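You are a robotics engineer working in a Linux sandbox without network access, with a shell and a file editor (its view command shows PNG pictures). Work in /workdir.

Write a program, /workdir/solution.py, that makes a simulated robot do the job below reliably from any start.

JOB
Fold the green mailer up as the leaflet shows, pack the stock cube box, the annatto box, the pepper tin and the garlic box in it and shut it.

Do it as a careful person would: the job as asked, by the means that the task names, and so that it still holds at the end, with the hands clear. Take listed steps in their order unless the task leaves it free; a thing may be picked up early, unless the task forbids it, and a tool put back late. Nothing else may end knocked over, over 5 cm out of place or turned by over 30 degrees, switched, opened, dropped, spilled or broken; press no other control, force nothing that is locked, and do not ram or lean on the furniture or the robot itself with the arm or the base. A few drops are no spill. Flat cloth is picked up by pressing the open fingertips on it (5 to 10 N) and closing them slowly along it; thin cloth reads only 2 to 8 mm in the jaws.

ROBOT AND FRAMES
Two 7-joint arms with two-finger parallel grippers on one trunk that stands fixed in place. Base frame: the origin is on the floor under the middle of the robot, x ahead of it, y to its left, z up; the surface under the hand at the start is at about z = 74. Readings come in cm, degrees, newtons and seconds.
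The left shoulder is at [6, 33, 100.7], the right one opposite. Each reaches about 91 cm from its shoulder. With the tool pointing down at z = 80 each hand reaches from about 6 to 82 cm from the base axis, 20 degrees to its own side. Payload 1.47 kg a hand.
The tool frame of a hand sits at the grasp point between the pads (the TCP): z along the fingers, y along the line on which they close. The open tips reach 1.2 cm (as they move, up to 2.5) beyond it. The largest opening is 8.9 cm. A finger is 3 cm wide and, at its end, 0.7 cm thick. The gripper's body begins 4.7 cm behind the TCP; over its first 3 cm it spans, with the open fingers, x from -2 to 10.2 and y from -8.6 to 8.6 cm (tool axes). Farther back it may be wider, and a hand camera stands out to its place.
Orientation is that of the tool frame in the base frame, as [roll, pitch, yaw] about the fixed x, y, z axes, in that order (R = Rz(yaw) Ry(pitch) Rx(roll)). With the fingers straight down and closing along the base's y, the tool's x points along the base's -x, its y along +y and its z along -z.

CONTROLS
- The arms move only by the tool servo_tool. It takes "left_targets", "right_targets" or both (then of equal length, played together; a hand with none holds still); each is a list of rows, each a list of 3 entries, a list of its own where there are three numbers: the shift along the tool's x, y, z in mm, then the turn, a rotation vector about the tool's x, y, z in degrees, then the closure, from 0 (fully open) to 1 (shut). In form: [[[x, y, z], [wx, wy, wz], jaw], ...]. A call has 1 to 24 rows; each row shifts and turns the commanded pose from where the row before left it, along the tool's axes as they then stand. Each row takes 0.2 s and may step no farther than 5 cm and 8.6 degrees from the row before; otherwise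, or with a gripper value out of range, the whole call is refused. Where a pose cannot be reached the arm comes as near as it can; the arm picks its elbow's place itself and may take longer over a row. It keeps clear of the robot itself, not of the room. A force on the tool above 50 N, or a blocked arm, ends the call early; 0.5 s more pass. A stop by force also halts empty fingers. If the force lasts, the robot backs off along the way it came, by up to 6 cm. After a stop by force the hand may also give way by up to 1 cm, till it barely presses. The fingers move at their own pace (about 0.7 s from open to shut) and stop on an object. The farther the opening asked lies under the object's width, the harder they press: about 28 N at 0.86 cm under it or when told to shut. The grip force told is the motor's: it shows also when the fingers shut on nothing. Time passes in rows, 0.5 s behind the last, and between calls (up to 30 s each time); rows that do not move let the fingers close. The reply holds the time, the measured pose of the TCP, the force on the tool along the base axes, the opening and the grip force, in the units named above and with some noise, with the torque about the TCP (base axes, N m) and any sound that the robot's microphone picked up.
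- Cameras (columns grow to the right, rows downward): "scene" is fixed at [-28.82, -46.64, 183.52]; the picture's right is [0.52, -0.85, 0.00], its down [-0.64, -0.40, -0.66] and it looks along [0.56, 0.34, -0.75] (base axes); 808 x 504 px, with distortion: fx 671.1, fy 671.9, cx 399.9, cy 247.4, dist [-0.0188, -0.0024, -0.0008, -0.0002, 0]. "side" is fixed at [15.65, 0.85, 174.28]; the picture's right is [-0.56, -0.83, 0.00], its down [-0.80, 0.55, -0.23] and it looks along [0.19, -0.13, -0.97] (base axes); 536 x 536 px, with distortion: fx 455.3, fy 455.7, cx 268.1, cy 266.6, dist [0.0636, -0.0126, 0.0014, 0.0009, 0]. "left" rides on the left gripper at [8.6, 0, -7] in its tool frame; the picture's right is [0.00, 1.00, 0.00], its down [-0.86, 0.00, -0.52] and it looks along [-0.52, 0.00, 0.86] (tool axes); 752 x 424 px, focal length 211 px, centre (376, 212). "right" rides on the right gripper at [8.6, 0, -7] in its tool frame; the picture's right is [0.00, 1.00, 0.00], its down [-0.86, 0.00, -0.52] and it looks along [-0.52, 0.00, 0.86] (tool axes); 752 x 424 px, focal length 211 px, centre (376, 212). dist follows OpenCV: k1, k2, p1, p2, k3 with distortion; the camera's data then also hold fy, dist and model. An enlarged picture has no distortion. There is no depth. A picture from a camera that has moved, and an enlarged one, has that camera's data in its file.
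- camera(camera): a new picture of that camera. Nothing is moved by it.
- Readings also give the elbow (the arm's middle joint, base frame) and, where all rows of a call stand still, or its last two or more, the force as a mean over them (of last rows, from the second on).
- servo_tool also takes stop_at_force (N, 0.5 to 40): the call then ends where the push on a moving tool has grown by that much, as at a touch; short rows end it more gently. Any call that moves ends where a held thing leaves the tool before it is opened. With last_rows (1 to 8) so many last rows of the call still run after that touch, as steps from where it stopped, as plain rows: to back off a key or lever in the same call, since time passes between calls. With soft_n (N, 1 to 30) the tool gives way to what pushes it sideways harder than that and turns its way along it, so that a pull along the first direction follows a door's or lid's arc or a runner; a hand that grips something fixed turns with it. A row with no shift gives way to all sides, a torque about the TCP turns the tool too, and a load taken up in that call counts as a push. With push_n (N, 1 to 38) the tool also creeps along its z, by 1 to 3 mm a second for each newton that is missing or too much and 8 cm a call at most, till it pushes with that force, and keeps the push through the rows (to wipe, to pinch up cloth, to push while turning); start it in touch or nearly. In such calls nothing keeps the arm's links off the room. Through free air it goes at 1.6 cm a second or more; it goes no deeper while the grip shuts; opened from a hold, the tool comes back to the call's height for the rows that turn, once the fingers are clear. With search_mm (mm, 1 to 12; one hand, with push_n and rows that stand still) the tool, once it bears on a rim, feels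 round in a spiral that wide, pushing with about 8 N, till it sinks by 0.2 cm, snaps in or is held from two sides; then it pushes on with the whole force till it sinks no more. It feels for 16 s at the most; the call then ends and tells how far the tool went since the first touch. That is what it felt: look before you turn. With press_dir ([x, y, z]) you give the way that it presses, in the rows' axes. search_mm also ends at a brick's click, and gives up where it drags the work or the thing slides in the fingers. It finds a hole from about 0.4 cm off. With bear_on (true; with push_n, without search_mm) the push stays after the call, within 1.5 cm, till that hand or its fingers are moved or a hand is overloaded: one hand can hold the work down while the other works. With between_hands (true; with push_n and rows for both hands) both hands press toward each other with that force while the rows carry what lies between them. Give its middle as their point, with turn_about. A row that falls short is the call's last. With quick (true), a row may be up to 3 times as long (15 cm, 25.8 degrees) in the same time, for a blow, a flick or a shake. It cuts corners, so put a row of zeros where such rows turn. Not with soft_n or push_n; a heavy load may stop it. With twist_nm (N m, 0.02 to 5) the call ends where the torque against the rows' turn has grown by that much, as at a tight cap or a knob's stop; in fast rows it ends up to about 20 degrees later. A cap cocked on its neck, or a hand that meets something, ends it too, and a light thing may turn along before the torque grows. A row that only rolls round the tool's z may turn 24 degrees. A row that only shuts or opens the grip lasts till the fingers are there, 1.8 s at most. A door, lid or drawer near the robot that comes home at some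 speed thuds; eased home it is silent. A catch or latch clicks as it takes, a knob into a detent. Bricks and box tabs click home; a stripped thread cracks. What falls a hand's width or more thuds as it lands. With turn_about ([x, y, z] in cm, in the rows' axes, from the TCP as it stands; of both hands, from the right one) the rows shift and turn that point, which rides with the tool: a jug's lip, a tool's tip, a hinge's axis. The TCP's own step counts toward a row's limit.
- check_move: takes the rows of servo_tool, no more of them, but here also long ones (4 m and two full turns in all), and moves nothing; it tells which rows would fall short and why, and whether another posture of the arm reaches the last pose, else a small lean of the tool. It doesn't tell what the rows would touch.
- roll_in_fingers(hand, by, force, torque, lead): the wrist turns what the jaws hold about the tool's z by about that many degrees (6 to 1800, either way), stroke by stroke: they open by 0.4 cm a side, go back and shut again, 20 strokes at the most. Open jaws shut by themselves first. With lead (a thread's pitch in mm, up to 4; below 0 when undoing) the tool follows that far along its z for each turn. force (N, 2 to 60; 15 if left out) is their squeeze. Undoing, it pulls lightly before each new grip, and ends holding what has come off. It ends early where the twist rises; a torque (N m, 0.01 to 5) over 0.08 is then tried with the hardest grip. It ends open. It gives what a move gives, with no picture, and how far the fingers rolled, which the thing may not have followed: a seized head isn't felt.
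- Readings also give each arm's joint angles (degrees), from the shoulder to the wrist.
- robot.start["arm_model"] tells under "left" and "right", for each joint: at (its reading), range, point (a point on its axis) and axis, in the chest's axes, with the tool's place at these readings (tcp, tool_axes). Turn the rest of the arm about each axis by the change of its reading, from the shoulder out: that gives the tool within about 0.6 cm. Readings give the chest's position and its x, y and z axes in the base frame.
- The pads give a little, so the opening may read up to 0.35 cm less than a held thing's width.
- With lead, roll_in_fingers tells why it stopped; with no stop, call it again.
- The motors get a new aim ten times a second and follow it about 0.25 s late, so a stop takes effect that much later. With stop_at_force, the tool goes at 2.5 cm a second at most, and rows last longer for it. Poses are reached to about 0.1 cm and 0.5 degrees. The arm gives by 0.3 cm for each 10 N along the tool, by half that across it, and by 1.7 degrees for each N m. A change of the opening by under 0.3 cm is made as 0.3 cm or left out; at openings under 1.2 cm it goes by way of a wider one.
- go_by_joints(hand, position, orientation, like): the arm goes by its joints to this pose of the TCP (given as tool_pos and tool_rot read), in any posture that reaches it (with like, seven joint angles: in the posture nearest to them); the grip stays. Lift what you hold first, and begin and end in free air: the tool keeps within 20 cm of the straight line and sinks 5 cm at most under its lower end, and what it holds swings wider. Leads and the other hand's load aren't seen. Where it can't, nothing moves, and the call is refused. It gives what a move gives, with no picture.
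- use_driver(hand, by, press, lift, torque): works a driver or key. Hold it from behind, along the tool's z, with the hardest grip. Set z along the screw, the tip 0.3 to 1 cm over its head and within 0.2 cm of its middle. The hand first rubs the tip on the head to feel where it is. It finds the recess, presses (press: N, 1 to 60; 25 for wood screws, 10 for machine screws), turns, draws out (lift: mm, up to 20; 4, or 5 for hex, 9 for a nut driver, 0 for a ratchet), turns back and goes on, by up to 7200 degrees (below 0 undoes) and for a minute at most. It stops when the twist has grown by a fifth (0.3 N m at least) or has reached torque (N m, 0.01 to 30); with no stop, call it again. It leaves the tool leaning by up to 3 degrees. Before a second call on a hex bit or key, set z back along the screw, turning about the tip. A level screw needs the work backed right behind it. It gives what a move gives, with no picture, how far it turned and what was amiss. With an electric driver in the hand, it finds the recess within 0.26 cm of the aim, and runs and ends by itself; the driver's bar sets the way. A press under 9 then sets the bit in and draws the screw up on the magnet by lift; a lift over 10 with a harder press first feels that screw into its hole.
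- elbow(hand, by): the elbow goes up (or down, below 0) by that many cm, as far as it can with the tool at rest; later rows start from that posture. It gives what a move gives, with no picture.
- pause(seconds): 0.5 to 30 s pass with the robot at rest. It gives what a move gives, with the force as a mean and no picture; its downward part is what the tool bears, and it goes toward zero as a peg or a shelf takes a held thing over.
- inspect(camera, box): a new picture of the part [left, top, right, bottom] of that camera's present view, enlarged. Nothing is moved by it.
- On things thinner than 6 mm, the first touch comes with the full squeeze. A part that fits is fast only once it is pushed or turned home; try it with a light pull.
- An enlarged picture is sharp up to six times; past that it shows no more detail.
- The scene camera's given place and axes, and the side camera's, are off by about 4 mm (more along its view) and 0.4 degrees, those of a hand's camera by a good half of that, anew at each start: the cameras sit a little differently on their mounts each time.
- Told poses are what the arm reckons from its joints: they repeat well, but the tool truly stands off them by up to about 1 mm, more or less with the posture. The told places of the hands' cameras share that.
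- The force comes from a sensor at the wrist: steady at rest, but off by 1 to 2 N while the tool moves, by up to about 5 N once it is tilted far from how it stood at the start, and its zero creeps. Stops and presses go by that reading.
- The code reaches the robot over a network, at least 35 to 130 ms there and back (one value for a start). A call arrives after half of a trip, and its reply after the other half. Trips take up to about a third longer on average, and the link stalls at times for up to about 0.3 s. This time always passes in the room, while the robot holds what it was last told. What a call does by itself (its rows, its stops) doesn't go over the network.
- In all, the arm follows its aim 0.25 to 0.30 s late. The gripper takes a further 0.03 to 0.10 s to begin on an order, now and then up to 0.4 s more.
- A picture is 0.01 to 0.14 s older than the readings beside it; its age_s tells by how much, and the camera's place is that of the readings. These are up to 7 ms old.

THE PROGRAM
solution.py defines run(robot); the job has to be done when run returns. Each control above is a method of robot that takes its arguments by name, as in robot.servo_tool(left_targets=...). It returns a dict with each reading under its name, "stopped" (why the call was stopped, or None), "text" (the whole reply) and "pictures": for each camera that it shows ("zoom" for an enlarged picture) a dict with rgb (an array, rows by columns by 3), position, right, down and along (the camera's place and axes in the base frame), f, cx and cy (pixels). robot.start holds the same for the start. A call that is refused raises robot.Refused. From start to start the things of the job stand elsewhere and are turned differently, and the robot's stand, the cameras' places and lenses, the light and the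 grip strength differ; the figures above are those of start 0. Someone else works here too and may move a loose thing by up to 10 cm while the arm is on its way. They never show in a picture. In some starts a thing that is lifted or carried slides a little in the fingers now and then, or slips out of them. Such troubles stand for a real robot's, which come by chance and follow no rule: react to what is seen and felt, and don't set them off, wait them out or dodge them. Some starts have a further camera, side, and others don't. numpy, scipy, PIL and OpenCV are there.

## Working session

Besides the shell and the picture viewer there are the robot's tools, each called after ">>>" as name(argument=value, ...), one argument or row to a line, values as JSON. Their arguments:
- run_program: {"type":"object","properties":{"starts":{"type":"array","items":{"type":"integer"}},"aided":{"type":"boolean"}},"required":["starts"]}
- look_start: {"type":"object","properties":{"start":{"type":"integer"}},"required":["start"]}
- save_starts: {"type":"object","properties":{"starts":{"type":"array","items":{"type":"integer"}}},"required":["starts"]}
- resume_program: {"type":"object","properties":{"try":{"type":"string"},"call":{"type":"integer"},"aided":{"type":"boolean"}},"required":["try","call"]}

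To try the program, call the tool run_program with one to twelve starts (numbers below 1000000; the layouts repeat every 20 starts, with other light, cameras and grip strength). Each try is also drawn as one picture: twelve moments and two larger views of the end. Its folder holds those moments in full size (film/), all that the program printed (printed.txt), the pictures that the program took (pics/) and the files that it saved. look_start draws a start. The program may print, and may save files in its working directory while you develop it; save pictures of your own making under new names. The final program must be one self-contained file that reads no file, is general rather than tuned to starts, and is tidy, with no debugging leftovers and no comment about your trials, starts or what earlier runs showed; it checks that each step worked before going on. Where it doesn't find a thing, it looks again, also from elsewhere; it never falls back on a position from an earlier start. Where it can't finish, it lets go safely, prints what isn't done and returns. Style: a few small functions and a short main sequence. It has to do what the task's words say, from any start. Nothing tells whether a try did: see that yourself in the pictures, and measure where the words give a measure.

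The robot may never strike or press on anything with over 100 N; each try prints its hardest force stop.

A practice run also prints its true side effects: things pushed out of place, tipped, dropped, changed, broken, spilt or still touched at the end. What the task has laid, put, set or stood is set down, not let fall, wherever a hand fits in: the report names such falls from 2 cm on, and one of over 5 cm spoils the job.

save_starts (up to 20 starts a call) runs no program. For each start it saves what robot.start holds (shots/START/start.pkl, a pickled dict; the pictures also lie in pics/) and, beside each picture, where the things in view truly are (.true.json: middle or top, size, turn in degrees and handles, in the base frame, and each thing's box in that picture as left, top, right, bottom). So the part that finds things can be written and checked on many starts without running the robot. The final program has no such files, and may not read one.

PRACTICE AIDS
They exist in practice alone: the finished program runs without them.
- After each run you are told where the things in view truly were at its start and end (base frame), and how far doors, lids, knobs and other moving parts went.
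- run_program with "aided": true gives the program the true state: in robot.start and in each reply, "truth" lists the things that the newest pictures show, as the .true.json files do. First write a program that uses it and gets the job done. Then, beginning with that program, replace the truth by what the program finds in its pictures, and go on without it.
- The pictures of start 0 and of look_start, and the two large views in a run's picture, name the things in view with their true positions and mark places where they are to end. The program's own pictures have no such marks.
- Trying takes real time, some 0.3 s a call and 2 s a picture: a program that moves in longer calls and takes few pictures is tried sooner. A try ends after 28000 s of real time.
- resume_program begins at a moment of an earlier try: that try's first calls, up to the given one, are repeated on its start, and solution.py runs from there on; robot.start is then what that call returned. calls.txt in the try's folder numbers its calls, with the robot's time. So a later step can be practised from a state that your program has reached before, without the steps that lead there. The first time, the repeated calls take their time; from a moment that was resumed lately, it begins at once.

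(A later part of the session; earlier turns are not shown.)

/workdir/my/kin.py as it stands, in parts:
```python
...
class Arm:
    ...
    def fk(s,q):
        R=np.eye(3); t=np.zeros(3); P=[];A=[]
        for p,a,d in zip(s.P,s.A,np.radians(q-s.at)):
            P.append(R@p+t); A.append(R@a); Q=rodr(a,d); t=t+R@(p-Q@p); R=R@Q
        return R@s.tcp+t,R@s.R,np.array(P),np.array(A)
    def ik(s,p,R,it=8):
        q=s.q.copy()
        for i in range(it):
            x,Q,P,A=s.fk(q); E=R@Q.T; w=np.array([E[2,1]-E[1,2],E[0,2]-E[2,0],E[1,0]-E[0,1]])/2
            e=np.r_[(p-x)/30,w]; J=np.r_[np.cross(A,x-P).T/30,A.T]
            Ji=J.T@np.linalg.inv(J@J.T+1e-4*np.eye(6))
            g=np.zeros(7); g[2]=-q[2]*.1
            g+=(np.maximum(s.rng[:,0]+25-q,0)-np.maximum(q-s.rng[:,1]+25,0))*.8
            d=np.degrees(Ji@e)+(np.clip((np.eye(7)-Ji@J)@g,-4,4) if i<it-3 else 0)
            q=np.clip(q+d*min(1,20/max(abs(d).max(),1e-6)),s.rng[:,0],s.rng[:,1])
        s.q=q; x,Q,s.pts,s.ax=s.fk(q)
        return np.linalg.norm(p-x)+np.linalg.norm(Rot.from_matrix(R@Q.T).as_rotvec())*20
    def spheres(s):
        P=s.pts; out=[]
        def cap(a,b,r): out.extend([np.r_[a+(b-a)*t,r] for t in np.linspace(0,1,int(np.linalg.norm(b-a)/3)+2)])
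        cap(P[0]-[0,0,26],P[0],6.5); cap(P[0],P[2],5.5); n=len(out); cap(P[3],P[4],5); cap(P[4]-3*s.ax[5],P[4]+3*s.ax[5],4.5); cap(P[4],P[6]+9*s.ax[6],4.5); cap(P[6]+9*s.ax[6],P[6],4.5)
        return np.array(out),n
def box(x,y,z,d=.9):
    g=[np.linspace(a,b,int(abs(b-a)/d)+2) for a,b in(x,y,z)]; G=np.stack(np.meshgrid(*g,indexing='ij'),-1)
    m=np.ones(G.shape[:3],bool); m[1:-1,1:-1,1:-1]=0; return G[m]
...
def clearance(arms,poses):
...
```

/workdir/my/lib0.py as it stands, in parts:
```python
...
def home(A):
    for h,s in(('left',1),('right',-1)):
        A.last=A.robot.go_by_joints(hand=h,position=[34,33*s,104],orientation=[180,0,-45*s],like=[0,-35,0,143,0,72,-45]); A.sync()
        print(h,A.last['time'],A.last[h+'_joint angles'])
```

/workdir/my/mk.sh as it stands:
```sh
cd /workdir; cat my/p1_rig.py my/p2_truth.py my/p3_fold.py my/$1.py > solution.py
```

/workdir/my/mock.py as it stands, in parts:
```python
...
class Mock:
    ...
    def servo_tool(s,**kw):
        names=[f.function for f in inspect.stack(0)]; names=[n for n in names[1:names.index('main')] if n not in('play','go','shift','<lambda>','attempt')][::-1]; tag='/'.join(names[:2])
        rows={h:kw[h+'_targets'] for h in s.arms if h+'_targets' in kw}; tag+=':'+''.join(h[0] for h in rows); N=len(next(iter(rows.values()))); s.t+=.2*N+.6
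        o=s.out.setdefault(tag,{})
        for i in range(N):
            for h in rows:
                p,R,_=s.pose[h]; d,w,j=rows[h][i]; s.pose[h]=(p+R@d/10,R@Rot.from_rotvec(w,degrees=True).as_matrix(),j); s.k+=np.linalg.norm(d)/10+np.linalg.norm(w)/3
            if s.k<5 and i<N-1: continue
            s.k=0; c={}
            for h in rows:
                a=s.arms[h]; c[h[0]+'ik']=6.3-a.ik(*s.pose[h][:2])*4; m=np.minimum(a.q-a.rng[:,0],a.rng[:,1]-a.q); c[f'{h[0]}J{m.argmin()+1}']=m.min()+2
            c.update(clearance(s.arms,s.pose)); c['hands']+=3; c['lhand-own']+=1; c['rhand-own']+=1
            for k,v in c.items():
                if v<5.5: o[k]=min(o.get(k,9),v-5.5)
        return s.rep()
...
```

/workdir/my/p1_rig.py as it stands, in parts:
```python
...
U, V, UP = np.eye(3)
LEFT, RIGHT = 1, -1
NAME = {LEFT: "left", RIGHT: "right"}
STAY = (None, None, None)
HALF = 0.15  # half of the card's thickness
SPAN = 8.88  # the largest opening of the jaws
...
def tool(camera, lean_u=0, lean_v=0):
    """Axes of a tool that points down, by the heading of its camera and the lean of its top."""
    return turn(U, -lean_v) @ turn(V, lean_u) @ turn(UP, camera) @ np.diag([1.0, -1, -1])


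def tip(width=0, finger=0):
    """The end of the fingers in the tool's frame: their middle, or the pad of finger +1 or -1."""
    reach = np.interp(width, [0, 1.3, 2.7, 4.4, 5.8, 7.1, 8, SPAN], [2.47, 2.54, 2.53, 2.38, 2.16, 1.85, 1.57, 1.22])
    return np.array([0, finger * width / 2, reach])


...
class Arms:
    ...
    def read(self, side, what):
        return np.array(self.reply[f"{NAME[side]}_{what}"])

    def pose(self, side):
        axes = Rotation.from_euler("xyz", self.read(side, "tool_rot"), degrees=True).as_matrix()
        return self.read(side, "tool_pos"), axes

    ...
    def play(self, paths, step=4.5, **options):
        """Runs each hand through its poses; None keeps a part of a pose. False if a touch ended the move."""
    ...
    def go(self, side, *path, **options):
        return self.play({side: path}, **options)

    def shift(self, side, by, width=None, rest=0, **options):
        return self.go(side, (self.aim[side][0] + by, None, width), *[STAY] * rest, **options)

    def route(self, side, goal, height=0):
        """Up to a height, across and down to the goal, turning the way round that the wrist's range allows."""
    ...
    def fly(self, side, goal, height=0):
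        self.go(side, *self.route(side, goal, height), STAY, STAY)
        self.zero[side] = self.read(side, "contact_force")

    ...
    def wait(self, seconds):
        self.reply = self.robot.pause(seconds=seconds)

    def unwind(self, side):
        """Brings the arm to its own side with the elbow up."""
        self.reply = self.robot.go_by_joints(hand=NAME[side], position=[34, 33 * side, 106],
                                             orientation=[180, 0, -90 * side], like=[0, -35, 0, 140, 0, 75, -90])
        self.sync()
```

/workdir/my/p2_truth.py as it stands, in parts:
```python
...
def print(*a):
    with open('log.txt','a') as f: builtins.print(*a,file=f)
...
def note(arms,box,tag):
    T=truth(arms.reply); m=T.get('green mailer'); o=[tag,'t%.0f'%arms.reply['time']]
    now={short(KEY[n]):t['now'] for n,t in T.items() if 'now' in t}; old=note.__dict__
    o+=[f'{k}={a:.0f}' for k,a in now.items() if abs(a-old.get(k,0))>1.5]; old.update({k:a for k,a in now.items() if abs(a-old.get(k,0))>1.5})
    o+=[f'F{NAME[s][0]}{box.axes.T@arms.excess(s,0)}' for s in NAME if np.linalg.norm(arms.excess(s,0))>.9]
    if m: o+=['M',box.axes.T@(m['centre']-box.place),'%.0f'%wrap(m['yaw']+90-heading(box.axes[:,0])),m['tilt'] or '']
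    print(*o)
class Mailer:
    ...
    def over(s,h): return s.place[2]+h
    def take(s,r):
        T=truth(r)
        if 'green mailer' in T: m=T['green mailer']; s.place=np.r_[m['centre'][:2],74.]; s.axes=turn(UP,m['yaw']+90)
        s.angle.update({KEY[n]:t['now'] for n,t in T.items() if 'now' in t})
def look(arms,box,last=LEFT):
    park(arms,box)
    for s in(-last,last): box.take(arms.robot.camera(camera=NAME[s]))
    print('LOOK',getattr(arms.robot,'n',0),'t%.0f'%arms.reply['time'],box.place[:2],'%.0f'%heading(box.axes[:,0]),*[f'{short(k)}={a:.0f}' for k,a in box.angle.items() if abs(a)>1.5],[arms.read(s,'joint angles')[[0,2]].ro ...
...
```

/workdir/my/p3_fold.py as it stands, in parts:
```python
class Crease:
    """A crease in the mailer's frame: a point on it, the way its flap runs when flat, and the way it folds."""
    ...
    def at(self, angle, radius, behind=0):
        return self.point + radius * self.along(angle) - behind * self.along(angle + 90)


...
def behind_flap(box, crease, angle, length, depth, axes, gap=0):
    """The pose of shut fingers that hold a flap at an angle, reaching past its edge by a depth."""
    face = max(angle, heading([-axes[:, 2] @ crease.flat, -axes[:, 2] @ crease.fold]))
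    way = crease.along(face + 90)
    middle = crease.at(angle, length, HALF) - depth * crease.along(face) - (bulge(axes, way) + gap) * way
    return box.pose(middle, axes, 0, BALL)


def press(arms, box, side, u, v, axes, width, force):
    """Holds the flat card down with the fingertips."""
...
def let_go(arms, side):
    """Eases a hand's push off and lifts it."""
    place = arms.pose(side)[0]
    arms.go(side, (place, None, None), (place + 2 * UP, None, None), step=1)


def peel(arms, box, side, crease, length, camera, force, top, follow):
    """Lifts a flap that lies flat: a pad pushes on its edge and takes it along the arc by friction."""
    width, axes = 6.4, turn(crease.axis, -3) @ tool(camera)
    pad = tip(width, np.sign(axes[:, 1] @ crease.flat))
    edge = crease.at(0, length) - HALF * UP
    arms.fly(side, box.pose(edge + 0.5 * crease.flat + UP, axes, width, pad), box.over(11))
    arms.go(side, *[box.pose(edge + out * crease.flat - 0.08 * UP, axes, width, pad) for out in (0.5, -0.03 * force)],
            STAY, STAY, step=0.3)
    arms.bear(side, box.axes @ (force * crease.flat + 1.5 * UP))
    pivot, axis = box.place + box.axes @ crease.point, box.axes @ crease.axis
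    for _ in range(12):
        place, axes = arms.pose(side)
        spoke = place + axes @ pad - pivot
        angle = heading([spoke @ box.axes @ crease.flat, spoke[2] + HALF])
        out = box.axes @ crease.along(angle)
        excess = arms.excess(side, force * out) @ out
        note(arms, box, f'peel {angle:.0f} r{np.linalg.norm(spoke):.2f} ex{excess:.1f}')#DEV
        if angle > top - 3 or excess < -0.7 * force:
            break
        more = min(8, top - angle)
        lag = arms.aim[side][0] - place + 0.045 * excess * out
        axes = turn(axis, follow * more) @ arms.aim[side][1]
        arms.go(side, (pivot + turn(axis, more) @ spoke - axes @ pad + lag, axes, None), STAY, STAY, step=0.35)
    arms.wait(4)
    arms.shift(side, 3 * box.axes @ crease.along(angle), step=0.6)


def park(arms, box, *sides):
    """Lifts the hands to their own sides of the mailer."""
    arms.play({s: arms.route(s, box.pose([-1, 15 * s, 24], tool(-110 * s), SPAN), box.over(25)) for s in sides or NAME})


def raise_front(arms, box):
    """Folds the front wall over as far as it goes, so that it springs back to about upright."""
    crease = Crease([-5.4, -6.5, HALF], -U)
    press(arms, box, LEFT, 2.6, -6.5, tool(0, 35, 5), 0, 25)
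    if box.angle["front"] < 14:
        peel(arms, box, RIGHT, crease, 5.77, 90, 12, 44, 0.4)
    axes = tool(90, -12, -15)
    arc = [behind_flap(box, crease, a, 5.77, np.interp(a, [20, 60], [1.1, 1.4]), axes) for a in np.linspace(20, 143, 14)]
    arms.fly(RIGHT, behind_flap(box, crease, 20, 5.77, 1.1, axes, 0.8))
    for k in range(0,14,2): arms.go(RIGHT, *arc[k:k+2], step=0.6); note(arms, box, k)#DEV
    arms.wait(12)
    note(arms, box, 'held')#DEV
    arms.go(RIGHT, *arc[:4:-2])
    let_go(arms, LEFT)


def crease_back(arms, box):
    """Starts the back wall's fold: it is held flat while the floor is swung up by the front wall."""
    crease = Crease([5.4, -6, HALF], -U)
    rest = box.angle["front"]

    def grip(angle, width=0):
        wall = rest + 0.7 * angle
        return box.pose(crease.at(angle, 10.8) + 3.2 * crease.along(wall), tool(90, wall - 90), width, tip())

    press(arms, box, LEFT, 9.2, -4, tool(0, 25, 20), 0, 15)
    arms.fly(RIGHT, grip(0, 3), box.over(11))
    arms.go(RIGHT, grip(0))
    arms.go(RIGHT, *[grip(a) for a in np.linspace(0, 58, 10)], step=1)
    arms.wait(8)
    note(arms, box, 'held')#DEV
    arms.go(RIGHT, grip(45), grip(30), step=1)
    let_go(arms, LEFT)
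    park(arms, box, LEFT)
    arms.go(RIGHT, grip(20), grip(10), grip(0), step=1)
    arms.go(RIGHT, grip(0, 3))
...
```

```bash
cd /workdir/my
python3 - <<'E'
s=open('p3_fold.py').read()
i=s.index('def park')
s=s[:i]+'''def park(arms, box, *sides):
    """Lifts the hands to their own sides of the mailer."""
    arms.play({s: arms.route(s, box.pose([-1, 19 * s, 24], tool(-110 * s), SPAN), box.over(25)) for s in sides or NAME})


def sweep(arms, box, side, arc, n, **kw):#DEV
    for k in range(0,len(arc),n): arms.go(side, *arc[k:k+n], STAY, STAY, **kw); note(arms, box, k)#DEV


FRONT = Crease([-5.4, -6.5, HALF], -U)


def raise_front(arms, box):
    """Lifts the front wall and takes it, upright, between the jaws."""
    press(arms, box, LEFT, 3, -4, tool(45, 28, 18), 0, 25)
    peel(arms, box, RIGHT, FRONT, 5.77, 90, 12, 44, 0.4)
    note(arms, box, 'peeled'); box.take(arms.reply)#DEV

    def push(angle, depth, width, lean, gap=0):
        axes = tool(90, lean)
        return box.pose(FRONT.at(angle, 5.77, HALF) + depth * axes[:, 2] - gap * U, axes, width, tip(width, -1))

    first = box.angle["front"]
    arms.go(RIGHT, push(first, 1.2, 5, -12, 0.7), step=1.5)
    sweep(arms, box, RIGHT, [push(a, np.interp(a, [40, 90], [1.2, 3.2]), np.interp(a, [50, 90], [5, 2]), np.interp(a, [50, 90], [-12, 0]))
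                     for a in np.linspace(first, 90, 10)], 2, step=0.5)


def crease_back(arms, box):
    """Starts the back wall's fold: it is held flat while the floor is swung up by the front wall."""
    crease = Crease([5.4, -6.5, HALF], -U)

    def grip(angle, width=0):
        return box.pose(crease.at(angle, 10.8) + 2.57 * UP, tool(90), width, tip())

    arms.go(RIGHT, grip(0, 1.2), grip(0), STAY, STAY)
    let_go(arms, LEFT)
    press(arms, box, LEFT, 9.3, 5, tool(45, 15, 25), 0, 15)
    sweep(arms, box, RIGHT, [grip(a) for a in np.linspace(0, 66, 12)], 3, step=1)
    arms.wait(6)
    note(arms, box, 'held')#DEV
    arms.go(RIGHT, grip(55), grip(45), grip(35), step=1)
    note(arms, box, 'back')#DEV
    let_go(arms, LEFT)
    park(arms, box, LEFT)
    arms.go(RIGHT, grip(24), grip(12), grip(0), step=1)
    note(arms, box, 'down')#DEV
    press(arms, box, LEFT, 0, 18.5, tool(-90, 0, 20), 7, 18)
    arms.go(RIGHT, grip(0, 2), (grip(0)[0] - 2 * box.axes[:, 0], None, 6), STAY, step=0.7)
    arms.shift(RIGHT, 4 * UP)
    note(arms, box, 'free'); box.take(arms.reply)#DEV


def set_front(arms, box):
    axes = tool(90, 0, -15)
    first = box.angle["front"]
    arc = [behind_flap(box, FRONT, a, 5.77, 1.4, axes) for a in np.linspace(first, 143, 10)]
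    arms.fly(RIGHT, behind_flap(box, FRONT, first, 5.77, 1.4, axes, 0.8))
    sweep(arms, box, RIGHT, arc, 2, step=0.6)
    arms.wait(12)
    note(arms, box, 'held')#DEV
    arms.go(RIGHT, *arc[:1:-2])


def set_back(arms, box):
    """Folds the back wall over by the lid, so that it springs back to about upright."""
    crease, axes = Crease([5.4, -5, HALF], U), tool(90, 20, -25)
    first = box.angle["back"] - 2
    arc = [behind_flap(box, crease, a, 21.35, np.interp(a, [90, 135], [2.2, 11.5]), axes)
           for a in np.linspace(first, 142, 20)]
    arms.fly(RIGHT, behind_flap(box, crease, first, 21.35, 2.2, axes, 1), box.over(20))
    sweep(arms, box, RIGHT, arc, 3, step=1.5)
    arms.wait(12)
    note(arms, box, 'held')#DEV
    arms.go(RIGHT, *[behind_flap(box, crease, a, 21.35, d, axes) for a, d in ((125, 8), (110, 5), (95, 2), (72, 1))], step=2.5)
    let_go(arms, LEFT)


def hold_side(arms, box, side):
    """Holds the mailer by one side: by its double wall if that stands, else astride its crease."""
    press(arms, box, side, -1, 9 * side, tool(180), 6, 18)


def fold_ear(arms, box, side, end):
    """Pushes the ear of the front (-1) or back (1) wall round, so that it springs back to about square."""
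    crease, axes = Crease([5.7 * end, 9 * side, 2.3], side * V, -end * U), tool(180, 0, (35 if end > 0 else 15) * side)
    arc = [behind_flap(box, crease, a, 4.95, np.interp(a, [0, 70], [0.9, 1.6]), axes) for a in np.linspace(0, 165, 16)]
    start = behind_flap(box, crease, 0, 4.95, 0.9, axes, 0.7)
    arms.fly(side, (start[0] - 3 * start[1][:, 2], start[1], 0), box.over(11))
    arms.go(side, start, step=1)
    sweep(arms, box, side, arc, 4, step=1)
    arms.wait(2)
    arms.go(side, *arc[:5:-2])
    arms.shift(side, -7 * start[1][:, 2])


def roll_side(arms, box, side):
    """Raises a side wall, rolls its inner half over the ears and squeezes it home."""
    peel(arms, box, side, Crease([0, 15.4 * side, HALF], side * V), 5.97, 180, 8, 62, 0.55)
'''
open('p3_fold.py','w').write(s)
s=open('mock.py').read()
s=s.replace("a=s.arms[h]; c[h[0]+'ik']=6.3-a.ik(*s.pose[h][:2])*4;","a=s.arms[h]; q0=a.q.copy(); e=a.ik(*s.pose[h][:2]); c[h[0]+'ik']=6.3-e*4\n                if e>2: a.seed(*s.pose[h][:2])\n               ")
s=s.replace("'<lambda>','attempt'","'<lambda>','attempt','sweep'")
open('mock.py','w').write(s)
s=open('kin.py').read()
s=s.replace("    def spheres(s):","""    def seed(s,p,R):
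        g=1 if s.h=='left' else -1; w=p-24*R[:,2]-s.P[0]; a=np.degrees(np.arctan2(w[1],w[0])); c=np.degrees(np.arctan2(R[1,0],R[0,0]))
        s.q=np.array([g*a,-10,0,110,0,70,np.clip(g*((c-a+180)%360-180),-170,170)]); return s.ik(p,R,25)
    def spheres(s):""")
open('kin.py','w').write(s)
E
cat > m1.py <<'E'


def main(arms,box):
    mock='MOCK' in globals()
    if mock: box.take=lambda r:0
    for s in NAME: arms.unwind(s)
    look(arms,box)
    if mock: box.angle['front']=20
    raise_front(arms,box)
    crease_back(arms,box)
    if mock: box.angle.update(back=33,front=50)
    set_front(arms,box); set_back(arms,box); look(arms,box)
    for s in(LEFT,RIGHT):
        hold_side(arms,box,-s)
        for e in(1,-1): fold_ear(arms,box,s,e)
        let_go(arms,-s); look(arms,box,-s)
E
sh mk.sh m1; cd ..; python3 my/mock.py 0 4 12; python3 -c "
import pickle,numpy as np
np.set_printoptions(precision=1,suppress=True)
import sys; sys.path.insert(0,'my')
from kin import *
a=Arm('left'); print(a.rng.T); x,Q,P,A=a.fk(np.array([0,0,0,90,0,90,0.])); print(x,Q,P,A,sep='\n')"
```

```text
raise_front/peel:r lhand-arm 0:-2.7 4:-2.5 12:-2.7|hands 0:-0.8 4:-0.6 12:-0.8|rhand-arm 0:-0.5 4:-0.3 12:-0.5
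raise_front:r lhand-arm 0:-1.8 4:-1.6 12:-1.8
crease_back:r lhand-arm 0:-1.1 4:-0.9 12:-1.1
crease_back/let_go:l lhand-arm 0:-1.1 4:-0.9 12:-1.1
crease_back/press:l hands 0:-1.0 4:-0.9 12:-1.0|lhand-arm 0:-3.1 4:-2.9 12:-3.1
fold_ear/fly:l lJ7 0:-3.5 4:-0.5 12:-3.5|lik 0:-61.0 4:-12.8 12:-59.9|lJ4 4:-3.5
fold_ear/fly:r rik 0:-57.2 4:-57.5|rJ7 0:-3.5 4:-3.5 12:-2.5
fold_ear:r rik 0:-68.3 4:-30.9|rJ7 0:-3.5 4:-3.5
fold_ear:l lik 4:-0.1|lJ4 4:-3.5
time 238.6000000000002
[[-175. -116. -175.   -3. -175.  -95. -175.]
 [ 175.  118.  175.  181.  175.  178.  175.]]
[ 53.1  33.  113.1]
[[ 1.  0. -0.]
 [ 0. -1. -0.]
 [-0.  0. -1.]]
[[  6.   33.  100.7]
 [  6.   33.  100.7]
 [  6.   33.  130. ]
 [ 11.2  33.  130. ]
 [ 45.5  33.  137.8]
 [ 45.5  33.  137.8]
 [ 53.1  33.  128. ]]
[[ 0.  0. -1.]
 [ 0.  1.  0.]
 [-0.  0. -1.]
 [ 0.  1. -0.]
 [-1.  0.  0.]
 [ 0.  1. -0.]
 [ 0.  0.  1.]]
```

```bash
cd /workdir/my; python3 - <<'E'
s=open('kin.py').read()
a=s.index("            Ji=J.T@"); b=s.index("            q=np.clip(q+d")
s=s[:a]+"""            g=np.zeros(7); g[2]=-q[2]*.05
            g+=(np.maximum(s.rng[:,0]+25-q,0)-np.maximum(q-s.rng[:,1]+25,0))*.8
            for rep in range(2):
                Ji=J.T@np.linalg.inv(J@J.T+1e-4*np.eye(6)); n=(np.eye(7)-Ji@J)@g
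                d=np.degrees(Ji@e)+(n*min(1,4/max(abs(n).max(),1e-6)) if i<it-3 and not rep else 0)
                sat=(q+d>s.rng[:,1])|(q+d<s.rng[:,0])
                if not sat.any(): break
                J[:,sat]=0
"""+s[b:]
open('kin.py','w').write(s)
s=open('p3_fold.py').read()
s=s.replace("press(arms, box, LEFT, 3, -4, tool(45, 28, 18), 0, 25)","press(arms, box, LEFT, 3.2, -2.5, tool(-50, 30, 22), 0, 25)")
s=s.replace("90, 12, 44, 0.4)","90, 12, 42, 0.35)")
s=s.replace("9.3, 5, tool(45, 15, 25)","9.3, 6, tool(-30, 22, 30)")
s=s.replace("tool(180, 0, (35 if","tool(-140 * side, 0, (35 if")
open('p3_fold.py','w').write(s)
E
sh mk.sh m1; cd ..; python3 my/mock.py 0 4 12
```

```text
raise_front/peel:r lhand-arm 0:-1.6 4:-1.4 12:-1.6
raise_front:r lhand-arm 0:-1.5 4:-1.3 12:-1.5
crease_back:r lhand-arm 0:-0.9 4:-0.7 12:-0.9
crease_back/let_go:l lhand-arm 0:-1.4 4:-1.2 12:-1.4
crease_back/press:l lhand-arm 0:-1.6 4:-1.4 12:-1.6
fold_ear/fly:l lJ7 4:-2.0|lJ4 4:-2.0
fold_ear/fly:r rJ7 4:-1.6
time 220.4000000000002
```

```bash
cd /workdir; cat > /tmp/d.py <<'E'
import sys; sys.path.insert(0,'/workdir/my')
from kin import *
G={}; exec(open('/workdir/solution.py').read(),G); tool=G['tool']; np.set_printoptions(precision=1,suppress=True)
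box=G['Mailer'](); box.place=np.array([34.1,6.5,74]); box.axes=G['turn']([0,0,1],-6)
A={h:Arm(h) for h in('left','right')}
P={'left':box.pose([3.2,-2.5,.3],tool(-50,30,22)),'right':box.pose([-5.4,-6.5,2.7],tool(90))}
for h in A: print(A[h].seed(*P[h][:2]),A[h].q,(A[h].pts-box.place)@box.axes)
print(clearance(A,{h:(*P[h][:2],1) for h in A}))
E
python3 /tmp/d.py
```

```text
6.928200116778962e-14 [  7.9  30.1  21.4 118.4  22.7  57.3 -49.7] [[-30.7  23.4  26.7]
 [-30.7  23.4  26.7]
 [-16.   22.9  52. ]
 [-11.9  20.9  49.6]
 [ 10.2   7.8  25.6]
 [ 10.2   7.8  25.6]
 [ 11.9   3.2  14.3]]
1.9279729156000153e-14 [153.8 -92.2 -84.2 135.6 -87.3  95.6  25.4] [[-23.8 -42.2  26.7]
 [-23.8 -42.2  26.7]
 [  3.7 -52.3  25.6]
 [  5.5 -47.4  26.1]
 [ -2.1 -13.4  29.8]
 [ -2.1 -13.4  29.8]
 [ -5.4  -6.5  20.2]]
{'hands': np.float64(4.07984705826932), 'arms': np.float64(10.831625276158725), 'lhand-arm': np.float64(4.88946791109929), 'lhand-own': np.float64(32.935468498888085), 'rhand-arm': np.float64(9.635201864877846), 'rhand-own': np.float64(27.71755715192196)}
```

```bash
cd /workdir; sed -i 's/s.q=np.array(\[g\*a,-10/s.q=np.array([-g*a,-10/' my/kin.py; python3 /tmp/d.py | tail -1
```

```text
{'hands': np.float64(4.07984705826932), 'arms': np.float64(10.846925651298754), 'lhand-arm': np.float64(4.889467911099279), 'lhand-own': np.float64(32.935468498888085), 'rhand-arm': np.float64(9.635201864877864), 'rhand-own': np.float64(27.71755715192196)}
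```

>>> run_program(
  starts=[0],
  aided=true,
)

```text
start 0: the program ran to its end; ended at 121 s after 56 calls; force stops 1, the hardest at 50 N; side effects: mailer left inner is still touched; picture: runs/031_start0/film.png
truly, at the start (base frame, cm): green mailer middle [34.1, 6.5, 74.1], turned -96.0 degrees; stock cube box middle [48.9, -22.3, 75.8], turned 162.0 degrees; green mailer inside top [34.5, 6.5, 74.3], turned -96.0 degrees; annatto box middle [47.1, -29.1, 75.8], turned 155.0 degrees; pepper tin middle [43.8, -35.3, 75.8], turned 161.0 degrees; garlic box middle [42.0, -42.1, 75.8], turned 157.0 degrees; green mailer right lid wing middle [49.4, -5.4, 74.1], turned to 0.0 degrees (shut 90.0, open 0.0); green mailer right back ear middle [41.0, -5.6, 74.1], turned to 0.0 degrees (shut 90.0, open 0.0); green mailer lid middle [50.4, 4.8, 74.1], turned to -0.0 degrees (shut 90.0, open 0.0); green mailer back wall middle [42.4, 5.7, 74.1], turned to -0.0 degrees (shut 90.0, open 0.0); seasoning board middle [45.2, -32.9, 75.6], turned 159.0 degrees; green mailer tuck flap middle [58.2, 4.0, 74.1], turned to -0.0 degrees (shut 90.0, open 0.0); green mailer right outer wall middle [32.8, -5.6, 74.1], turned to -0.0 degrees (shut 90.0, open 0.0); green mailer right wall top middle [32.5, -8.9, 74.1], turned to 0.0 degrees (shut 90.0, open 0.0); green mailer left lid wing middle [51.6, 15.1, 74.1], turned to 0.0 degrees (shut 90.0, open 0.0); green mailer right inner wall middle [32.2, -12.0, 74.1], turned to 0.0 degrees (shut 90.0, open 0.0)
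truly, at the end (base frame, cm): green mailer middle [35.1, 6.4, 74.2], turned -93.0 degrees; stock cube box middle [48.9, -22.3, 75.8], turned 162.0 degrees; green mailer inside top [35.5, 6.4, 74.3], turned -93.0 degrees; annatto box middle [47.1, -29.1, 75.8], turned 155.0 degrees; pepper tin middle [43.8, -35.3, 75.8], turned 161.0 degrees; garlic box middle [42.0, -42.1, 75.8], turned 157.0 degrees; green mailer left inner wall middle [36.0, 25.1, 74.1], turned to 0.3 degrees (shut 90.0, open 0.0); green mailer left wall top middle [35.8, 21.9, 74.2], turned to -0.3 degrees (shut 90.0, open 0.0); green mailer left outer wall middle [35.7, 18.7, 74.2], turned to 0.0 degrees (shut 90.0, open 0.0); green mailer left front ear middle [28.1, 18.1, 75.9], turned to -0.0 degrees (shut 90.0, open 0.0); green mailer left back ear middle [43.4, 17.4, 75.5], turned to 0.4 degrees (shut 90.0, open 0.0); green mailer tuck flap middle [56.9, 5.4, 83.3], turned to -0.0 degrees (shut 90.0, open 0.0); green mailer right lid wing middle [49.7, -4.6, 79.6], turned to 0.1 degrees (shut 90.0, open 0.0); green mailer lid middle [50.1, 5.7, 79.5], turned to -0.1 degrees (shut 90.0, open 0.0); mailer leaflet middle [78.5, -8.8, 87.3], turned -108.0 degrees; green mailer left lid wing middle [50.6, 16.0, 79.6], turned to 0.5 degrees (shut 90.0, open 0.0)
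truly, parts that move: green mailer right lid wing turns from 90 (shut) to 0 (open) degrees: 0 at the start, 0 to 0.1 on the way, 0.1 at the end; green mailer right back ear turns from 90 (shut) to 0 (open) degrees: 0 at the start, 0 to 0.1 on the way, 0.1 at the end; green mailer lid turns from 90 (shut) to 0 (open) degrees: -0 at the start, -0.1 to 2.2 on the way, -0.1 at the end; green mailer back wall turns from 90 (shut) to 0 (open) degrees: -0 at the start, -0 to 63.1 on the way, 30.3 at the end; green mailer tuck flap turns from 90 (shut) to 0 (open) degrees: -0 at the start, -0 to -0 on the way, -0 at the end; green mailer right outer wall turns from 90 (shut) to 0 (open) degrees: -0 at the start, -0 to 0.1 on the way, 0 at the end; green mailer right wall top turns from 90 (shut) to 0 (open) degrees: 0 at the start, 0 to 0 on the way, -0 at the end; green mailer left lid wing turns from 90 (shut) to 0 (open) degrees: 0 at the start, 0 to 0.5 on the way, 0.5 at the end
```

```bash
cd /workdir; cat runs/031_start0/log.txt; tail -8 runs/031_start0/calls.txt | cut -c1-200
```

```text
LOOK 5 t6 [34.1  6.5] -6 [[12.0, 2.0], [14.0, 21.0]]
  STOP 12 in row 3 (right hand): the held thing left the tool; the commanded 
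peel 0 r5.47 ex-1.0 t25 Fl[ 0.4 -0.9 28.2] Fr[-11.   -0.8   2. ] M [0.1 0.  0.1] 1 
peel 7 r5.40 ex-2.9 t26 front=7 Fl[ 1.2 -1.  27.8] Fr[-9.2 -1.  -0.8] M [0.2 0.  0.1] 1 
peel 15 r5.31 ex-3.2 t28 front=14 Fl[ 1.7 -1.2 27.5] Fr[-9.4 -0.6 -1. ] M [0.2 0.  0.1] 1 
peel 23 r5.22 ex-1.3 t29 front=21 Fl[ 2.5 -1.5 27.1] Fr[-11.7  -0.3  -0.1] M [0.3 0.  0.1] 1 
peel 33 r5.23 ex-1.8 t30 front=30 Fl[ 2.8 -1.5 26.9] Fr[-11.1  -0.5   1.6] M [0.3 0.  0.1] 2 
peel 42 r5.25 ex-0.5 t32 front=38 Fl[ 3.  -1.6 26.8] Fr[-11.6   0.9   4.3] M [0.3 0.  0.1] 2 
peeled t38 front=17 Fl[ 3.2 -1.5 26.7] M [ 0.3 -0.1  0.1] 2 
0 t41 front=25 Fl[ 2.9 -1.5 26.8] Fr[-2.6  0.7 -0.3] M [-0.   0.1  0.1] 0 
2 t43 front=40 Fl[ 3.  -1.5 26.9] Fr[-5.1  0.5 -0.6] M [-0.   0.1  0.1] 0 
4 t45 front=55 Fl[ 3.1 -1.3 26.9] Fr[-5.5 -0.6  1.3] M [-0.   0.1  0.1] 0 
6 t46 front=72 Fl[ 3.  -1.2 27.1] Fr[-4.2 -1.   1.9] M [-0.   0.1  0.1] 0 
8 t48 front=89 Fl[ 3.  -1.4 26.9] Fr[-4.  -0.1  2.2] M [-0.   0.1  0.1] 0 
0 t59 front=78 back=11 Fl[-1.5  0.9 14.9] Fr[ 0.8 -0.6 -1. ] M [0.3 0.1 1.2] 0 11
3 t61 front=62 back=26 lid=2 Fl[-1.4  0.8 15.8] Fr[-2.  -1.8 -1.2] M [0.8 0.1 2.9] 0 28
6 t63 front=44 back=45 Fl[-1.3  0.7 15.5] Fr[-2.  -1.7 -1.1] M [1.9 0.  4.2] 0 46
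9 t66 front=26 back=63 Fl[-0.3 -0.6 14.5] Fr[-2.5 -2.1 -1.1] M [3.3 0.  5.1] 0 64
held t72 Fl[-0.1 -0.5 14.4] Fr[-2.  -1.8 -1.7] M [3.3 0.  5.1] 0 64
back t74 front=55 back=34 Fl[-0.2 -0.2 13.8] Fr[ 1.2 -1.2 -0.8] M [1.1 0.1 3.3] 0 35
down t82 front=89 back=30 Fr[0.4 0.4 1.3] M [0.2 0.1 0.2] 0 
free t91 front=51 Fl[-0.5  1.2 17.8] M [0.2 0.  0.2] 0 
0 t95 front=28 Fl[-0.5  0.2 18.8] Fr[ 0.9 -0.2 -0.8] M [0.5 0.  0.2] 1 
2 t97 front=38 Fl[-0.6  0.1 18.6] Fr[ 0.4 -1.  -1.6] M [0.5 0.  0.2] 1 
4 t99 Fl[-0.7  0.2 18.8] Fr[ 0.6 -1.  -1.9] M [0.5 0.  0.2] 1 
6 t100 Fl[-0.7  0.1 18.7] Fr[ 0.5 -0.8 -1.5] M [0.5 0.  0.2] 1 
8 t102 Fl[-0.8  0.3 18.8] Fr[ 0.6 -1.  -1.5] M [0.5 0.  0.2] 1 
held t115 Fl[-0.8  0.2 18.7] Fr[ 0.3 -0.8 -1.4] M [0.5 0.  0.2] 1 
  STOP 56 in row 19 (right hand): the force on the tool passed its limit at 5
Traceback (most recent call last):
<run_path>.Failed: stopped in row 19 (right hand): the force on the tool passed its limit at 50 N (the readings are from after the stop); the commanded pose is now the measured one
 [array([  21.,   -2.,  -13.,  160.,   45.,   27., -128.]), array([  4.,  62.,  26.,  64.,   8.,  68., -75.])]
fail t121 lid=-0 Fl[-0.6  0.8  4.1] Fr[ 0.8 -1.3  2.2] M [0.5 0.  0.2] 1 
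49 95.0 s servo_tool
50 96.8 s servo_tool
51 98.7 s servo_tool
52 100.5 s servo_tool
53 102.3 s servo_tool
54 114.9 s pause
55 116.4 s servo_tool
56 120.7 s servo_tool
```

View /workdir/runs/031_start0/film.png

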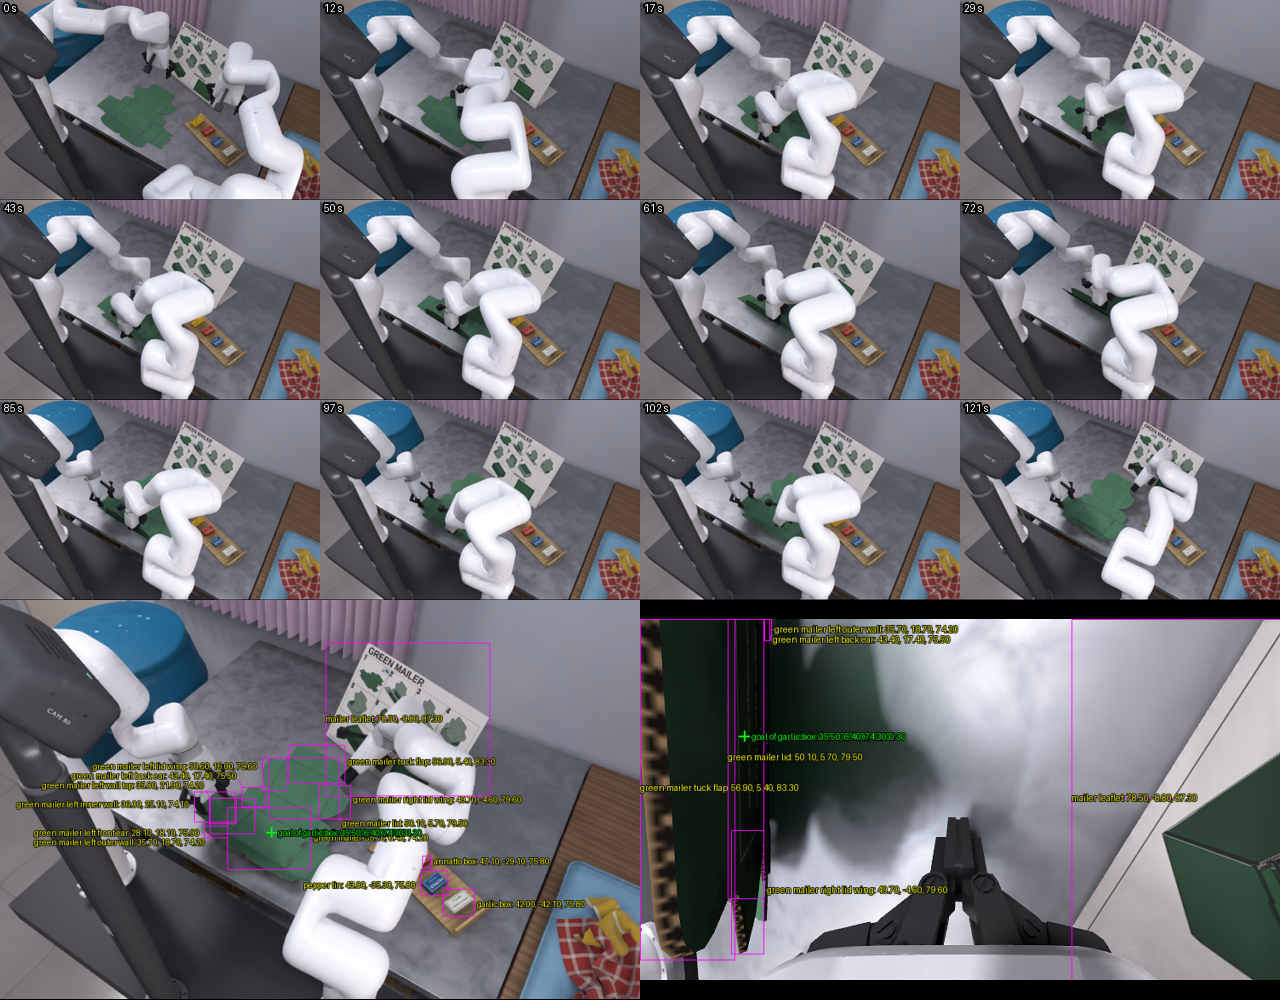

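```bash
cd /workdir; ls runs/031_start0/pics | grep -v json | tail -32 | tr '\n' ' '; sed -n 42,50p runs/031_start0/calls.txt
```

```text
000_left.png 000_right.png 000_scene.png 000_side.png 005_right.png 006_left.png 42 82.3 s servo_tool
43 85.1 s servo_tool
44 87.2 s servo_tool
45 88.4 s servo_tool
46 90.2 s servo_tool
47 91.1 s servo_tool
48 93.1 s servo_tool
49 95.0 s servo_tool
50 96.8 s servo_tool
```

```bash
cd /workdir/my
python3 - <<'E'
s=open('p3_fold.py').read()
s=s.replace("""        return box.pose(crease.at(angle, 10.8) + 2.57 * UP, tool(90), width, tip())""","""        axes = tool(90, max(0, angle - 58) * 0.9)
        return box.pose(crease.at(angle, 10.8) - 2.57 * axes[:, 2], axes, width, tip())""")
s=s.replace("np.linspace(0, 66, 12)], 3,","np.linspace(0, 86, 14)], 7,")
s=s.replace("grip(55), grip(45), grip(35), step=1","*[grip(a) for a in (76, 66, 58, 48)], step=1")
s=s.replace("grip(24), grip(12), grip(0), step=1","*[grip(a) for a in (36, 24, 12, 0)], step=1")
s=s.replace("5.77, 1.4, axes, 0.8))","5.77, 1.4, axes, 0.8), box.over(9))")
a=s.index("    crease, axes = Crease([5.4, -5, HALF], U)"); b=s.index("    let_go(arms, LEFT)\n\n\ndef hold_side")
s=s[:a]+"""    crease, axes = Crease([5.4, -3, HALF], U), tool(90, 0, -20)
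    first = box.angle["back"] - 2
    arc = [behind_flap(box, crease, a, 21.35, 2.5, axes) for a in np.linspace(first, 148, 16)]
    arms.fly(RIGHT, behind_flap(box, crease, first, 21.35, 2.5, axes, 1), box.over(24))
    sweep(arms, box, RIGHT, arc, 2, step=1.5)
    arms.wait(12)
    note(arms, box, 'held')#DEV
    arms.go(RIGHT, *arc[:3:-1], step=3)
"""+s[b:]
open('p3_fold.py','w').write(s)
E
sed -i 's/back=33/back=46/' m1.py; sh mk.sh m1; cd ..; python3 my/mock.py 0
```

```text
raise_front/peel:r lhand-arm 0:-1.6
raise_front:r lhand-arm 0:-1.5
crease_back:r lhand-arm 0:-0.9
crease_back/let_go:l lhand-arm 0:-1.4
crease_back/press:l lhand-arm 0:-1.6
time 220.40000000000012
```

>>> run_program(
  starts=[0],
  aided=true,
)

```text
start 0: the program ran to its end; ended at 94 s after 44 calls; force stops 1, the hardest at 76 N; side effects: mailer left inner is still touched; picture: runs/032_start0/film.png
truly, at the start (base frame, cm): green mailer middle [34.1, 6.5, 74.1], turned -96.0 degrees; stock cube box middle [48.9, -22.3, 75.8], turned 162.0 degrees; green mailer inside top [34.5, 6.5, 74.3], turned -96.0 degrees; annatto box middle [47.1, -29.1, 75.8], turned 155.0 degrees; pepper tin middle [43.8, -35.3, 75.8], turned 161.0 degrees; garlic box middle [42.0, -42.1, 75.8], turned 157.0 degrees; green mailer right lid wing middle [49.4, -5.4, 74.1], turned to 0.0 degrees (shut 90.0, open 0.0); green mailer right back ear middle [41.0, -5.6, 74.1], turned to 0.0 degrees (shut 90.0, open 0.0); green mailer lid middle [50.4, 4.8, 74.1], turned to -0.0 degrees (shut 90.0, open 0.0); green mailer back wall middle [42.4, 5.7, 74.1], turned to -0.0 degrees (shut 90.0, open 0.0); seasoning board middle [45.2, -32.9, 75.6], turned 159.0 degrees; green mailer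 tuck flap middle [58.2, 4.0, 74.1], turned to -0.0 degrees (shut 90.0, open 0.0); green mailer right outer wall middle [32.8, -5.6, 74.1], turned to -0.0 degrees (shut 90.0, open 0.0); green mailer right wall top middle [32.5, -8.9, 74.1], turned to 0.0 degrees (shut 90.0, open 0.0); green mailer left lid wing middle [51.6, 15.1, 74.1], turned to 0.0 degrees (shut 90.0, open 0.0); green mailer right inner wall middle [32.2, -12.0, 74.1], turned to 0.0 degrees (shut 90.0, open 0.0)
truly, at the end (base frame, cm): green mailer middle [34.3, 6.4, 74.2], turned -94.0 degrees; stock cube box middle [48.9, -22.3, 75.8], turned 162.0 degrees; green mailer inside top [34.7, 6.4, 74.3], turned -94.0 degrees; annatto box middle [47.1, -29.1, 75.8], turned 155.0 degrees; pepper tin middle [43.8, -35.3, 75.8], turned 161.0 degrees; garlic box middle [42.0, -42.1, 75.8], turned 157.0 degrees; green mailer left inner wall middle [35.8, 25.1, 74.1], turned to 0.1 degrees (shut 90.0, open 0.0); green mailer left wall top middle [35.5, 21.9, 74.1], turned to -0.0 degrees (shut 90.0, open 0.0); green mailer right front ear middle [25.3, -4.3, 74.2], turned to 0.0 degrees (shut 90.0, open 0.0); green mailer left outer wall middle [35.3, 18.7, 74.2], turned to -0.0 degrees (shut 90.0, open 0.0); green mailer front wall middle [26.1, 7.1, 74.2], turned to -0.0 degrees (shut 90.0, open 0.0); green mailer left front ear middle [27.1, 18.4, 74.2], turned to 0.0 degrees (shut 90.0, open 0.0); green mailer left back ear middle [43.4, 17.2, 74.2], turned to 0.1 degrees (shut 90.0, open 0.0); green mailer right outer wall middle [33.4, -5.8, 74.2], turned to 0.1 degrees (shut 90.0, open 0.0); green mailer right wall top middle [33.2, -9.0, 74.2], turned to -0.0 degrees (shut 90.0, open 0.0); green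 mailer right inner wall middle [32.9, -12.2, 74.2], turned to -0.0 degrees (shut 90.0, open 0.0)
truly, parts that move: green mailer right lid wing turns from 90 (shut) to 0 (open) degrees: 0 at the start, 0 to 0 on the way, 0 at the end; green mailer right back ear turns from 90 (shut) to 0 (open) degrees: 0 at the start, 0 to 0.1 on the way, 0.1 at the end; green mailer lid turns from 90 (shut) to 0 (open) degrees: -0 at the start, -0 to 0.1 on the way, 0.1 at the end; green mailer back wall turns from 90 (shut) to 0 (open) degrees: -0 at the start, -0 to 0.2 on the way, -0 at the end; green mailer tuck flap turns from 90 (shut) to 0 (open) degrees: -0 at the start, -0 to -0 on the way, -0 at the end; green mailer right outer wall turns from 90 (shut) to 0 (open) degrees: -0 at the start, -0 to 0.1 on the way, 0.1 at the end; green mailer right wall top turns from 90 (shut) to 0 (open) degrees: 0 at the start, 0 to 0 on the way, -0 at the end; green mailer left lid wing turns from 90 (shut) to 0 (open) degrees: 0 at the start, 0 to 0.2 on the way, 0.2 at the end
```

```bash
cd /workdir; cat $(ls -d runs/* | tail -1)/log.txt | tail -n +14
```

```text
7 t65 Fl[-1.2  0.5 14.8] M [-0.1 -0.   0.2] 0 
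held t72 Fl[-1.1  0.3 14.8] M [-0.1 -0.   0.2] 0 
back t75 Fl[-1.   0.2 14.7] M [-0.1 -0.   0.2] 0 
down t83 M [-0.1 -0.   0.2] 0 
free t92 Fl[-0.2  0.3 15.9] M [-0.1 -0.   0.2] 0 
  STOP 44 in row 7 (right hand): the force on the tool passed its limit at 76
Traceback (most recent call last):
<run_path>.Failed: stopped in row 7 (right hand): the force on the tool passed its limit at 76 N (the readings are from after the stop); the commanded pose is now the measured one
 [array([  21.,   -3.,  -13.,  161.,   45.,   27., -128.]), array([ 22.,   3.,  47., 161.,  28.,   4., -45.])]
fail t94 Fl[-0.3  0.5  4.5] M [ 0.  -0.1  0.2] 0 
```

```bash
cd /workdir; cat $(ls -d runs/* | tail -1)/log.txt | head -13
```

```text
LOOK 5 t7 [34.1  6.5] -6 [[12.0, 2.0], [15.0, 21.0]]
peel -0 r5.52 ex-1.1 t25 Fl[ 1.8 -0.7 20.7] Fr[-10.9  -0.4   2.5] M [0.1 0.  0.1] 1 
peel 7 r5.40 ex-3.3 t27 front=7 Fl[ 2.8 -0.8 20.2] Fr[-8.8 -1.3 -0.7] M [0.2 0.  0.1] 1 
peel 15 r5.34 ex-3.8 t28 front=13 Fl[ 3.7 -1.1 19.7] Fr[-9.  -0.3 -1.9] M [0.2 0.  0.2] 1 
peel 29 r4.76 ex-11.9 t30 front=0 Fl[ 4.3 -1.5 19.2] M [ 0.3 -0.1  0.1] 2 
peeled t36 Fl[ 4.2 -1.2 19.2] M [0.3 0.  0.1] 2 
  STOP 21 in row 5 (right hand): the held thing left the tool; the commanded 
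0 t41 Fl[-1.8  3.6 30.2] Fr[1.2 0.1 1.7] M [0.  0.  0.1] 0 
2 t43 Fl[-1.7  3.6 30. ] M [0.  0.  0.1] 0 
4 t45 Fl[-1.7  3.6 29.9] M [0.  0.  0.1] 0 
6 t47 Fl[-1.7  3.3 30.1] M [0.  0.  0.1] 0 
8 t49 Fl[-1.2  3.  29.1] M [0.  0.  0.1] 0 
0 t61 Fl[-1.1  0.5 14.9] M [-0.1 -0.   0.2] 0 
```

```bash
cd /workdir/my
python3 - <<'E'
s=open('p3_fold.py').read()
s=s.replace("0.045 * excess * out","(0.055 * excess - 0.008 * force) * out")
s=s.replace("tool(-50, 30, 22), 0, 25)","tool(-50, 30, 22), 0, 30)").replace("90, 12, 42, 0.35)","90, 14, 42, 0.35)")
s=s.replace("""    first = box.angle["front"]
    arms.go(RIGHT, push""","""    first = box.angle["front"]
    assert first > 10#DEV
    arms.go(RIGHT, push""")
open('p3_fold.py','w').write(s)
E
sh mk.sh m1
```

```text
(no output)
```

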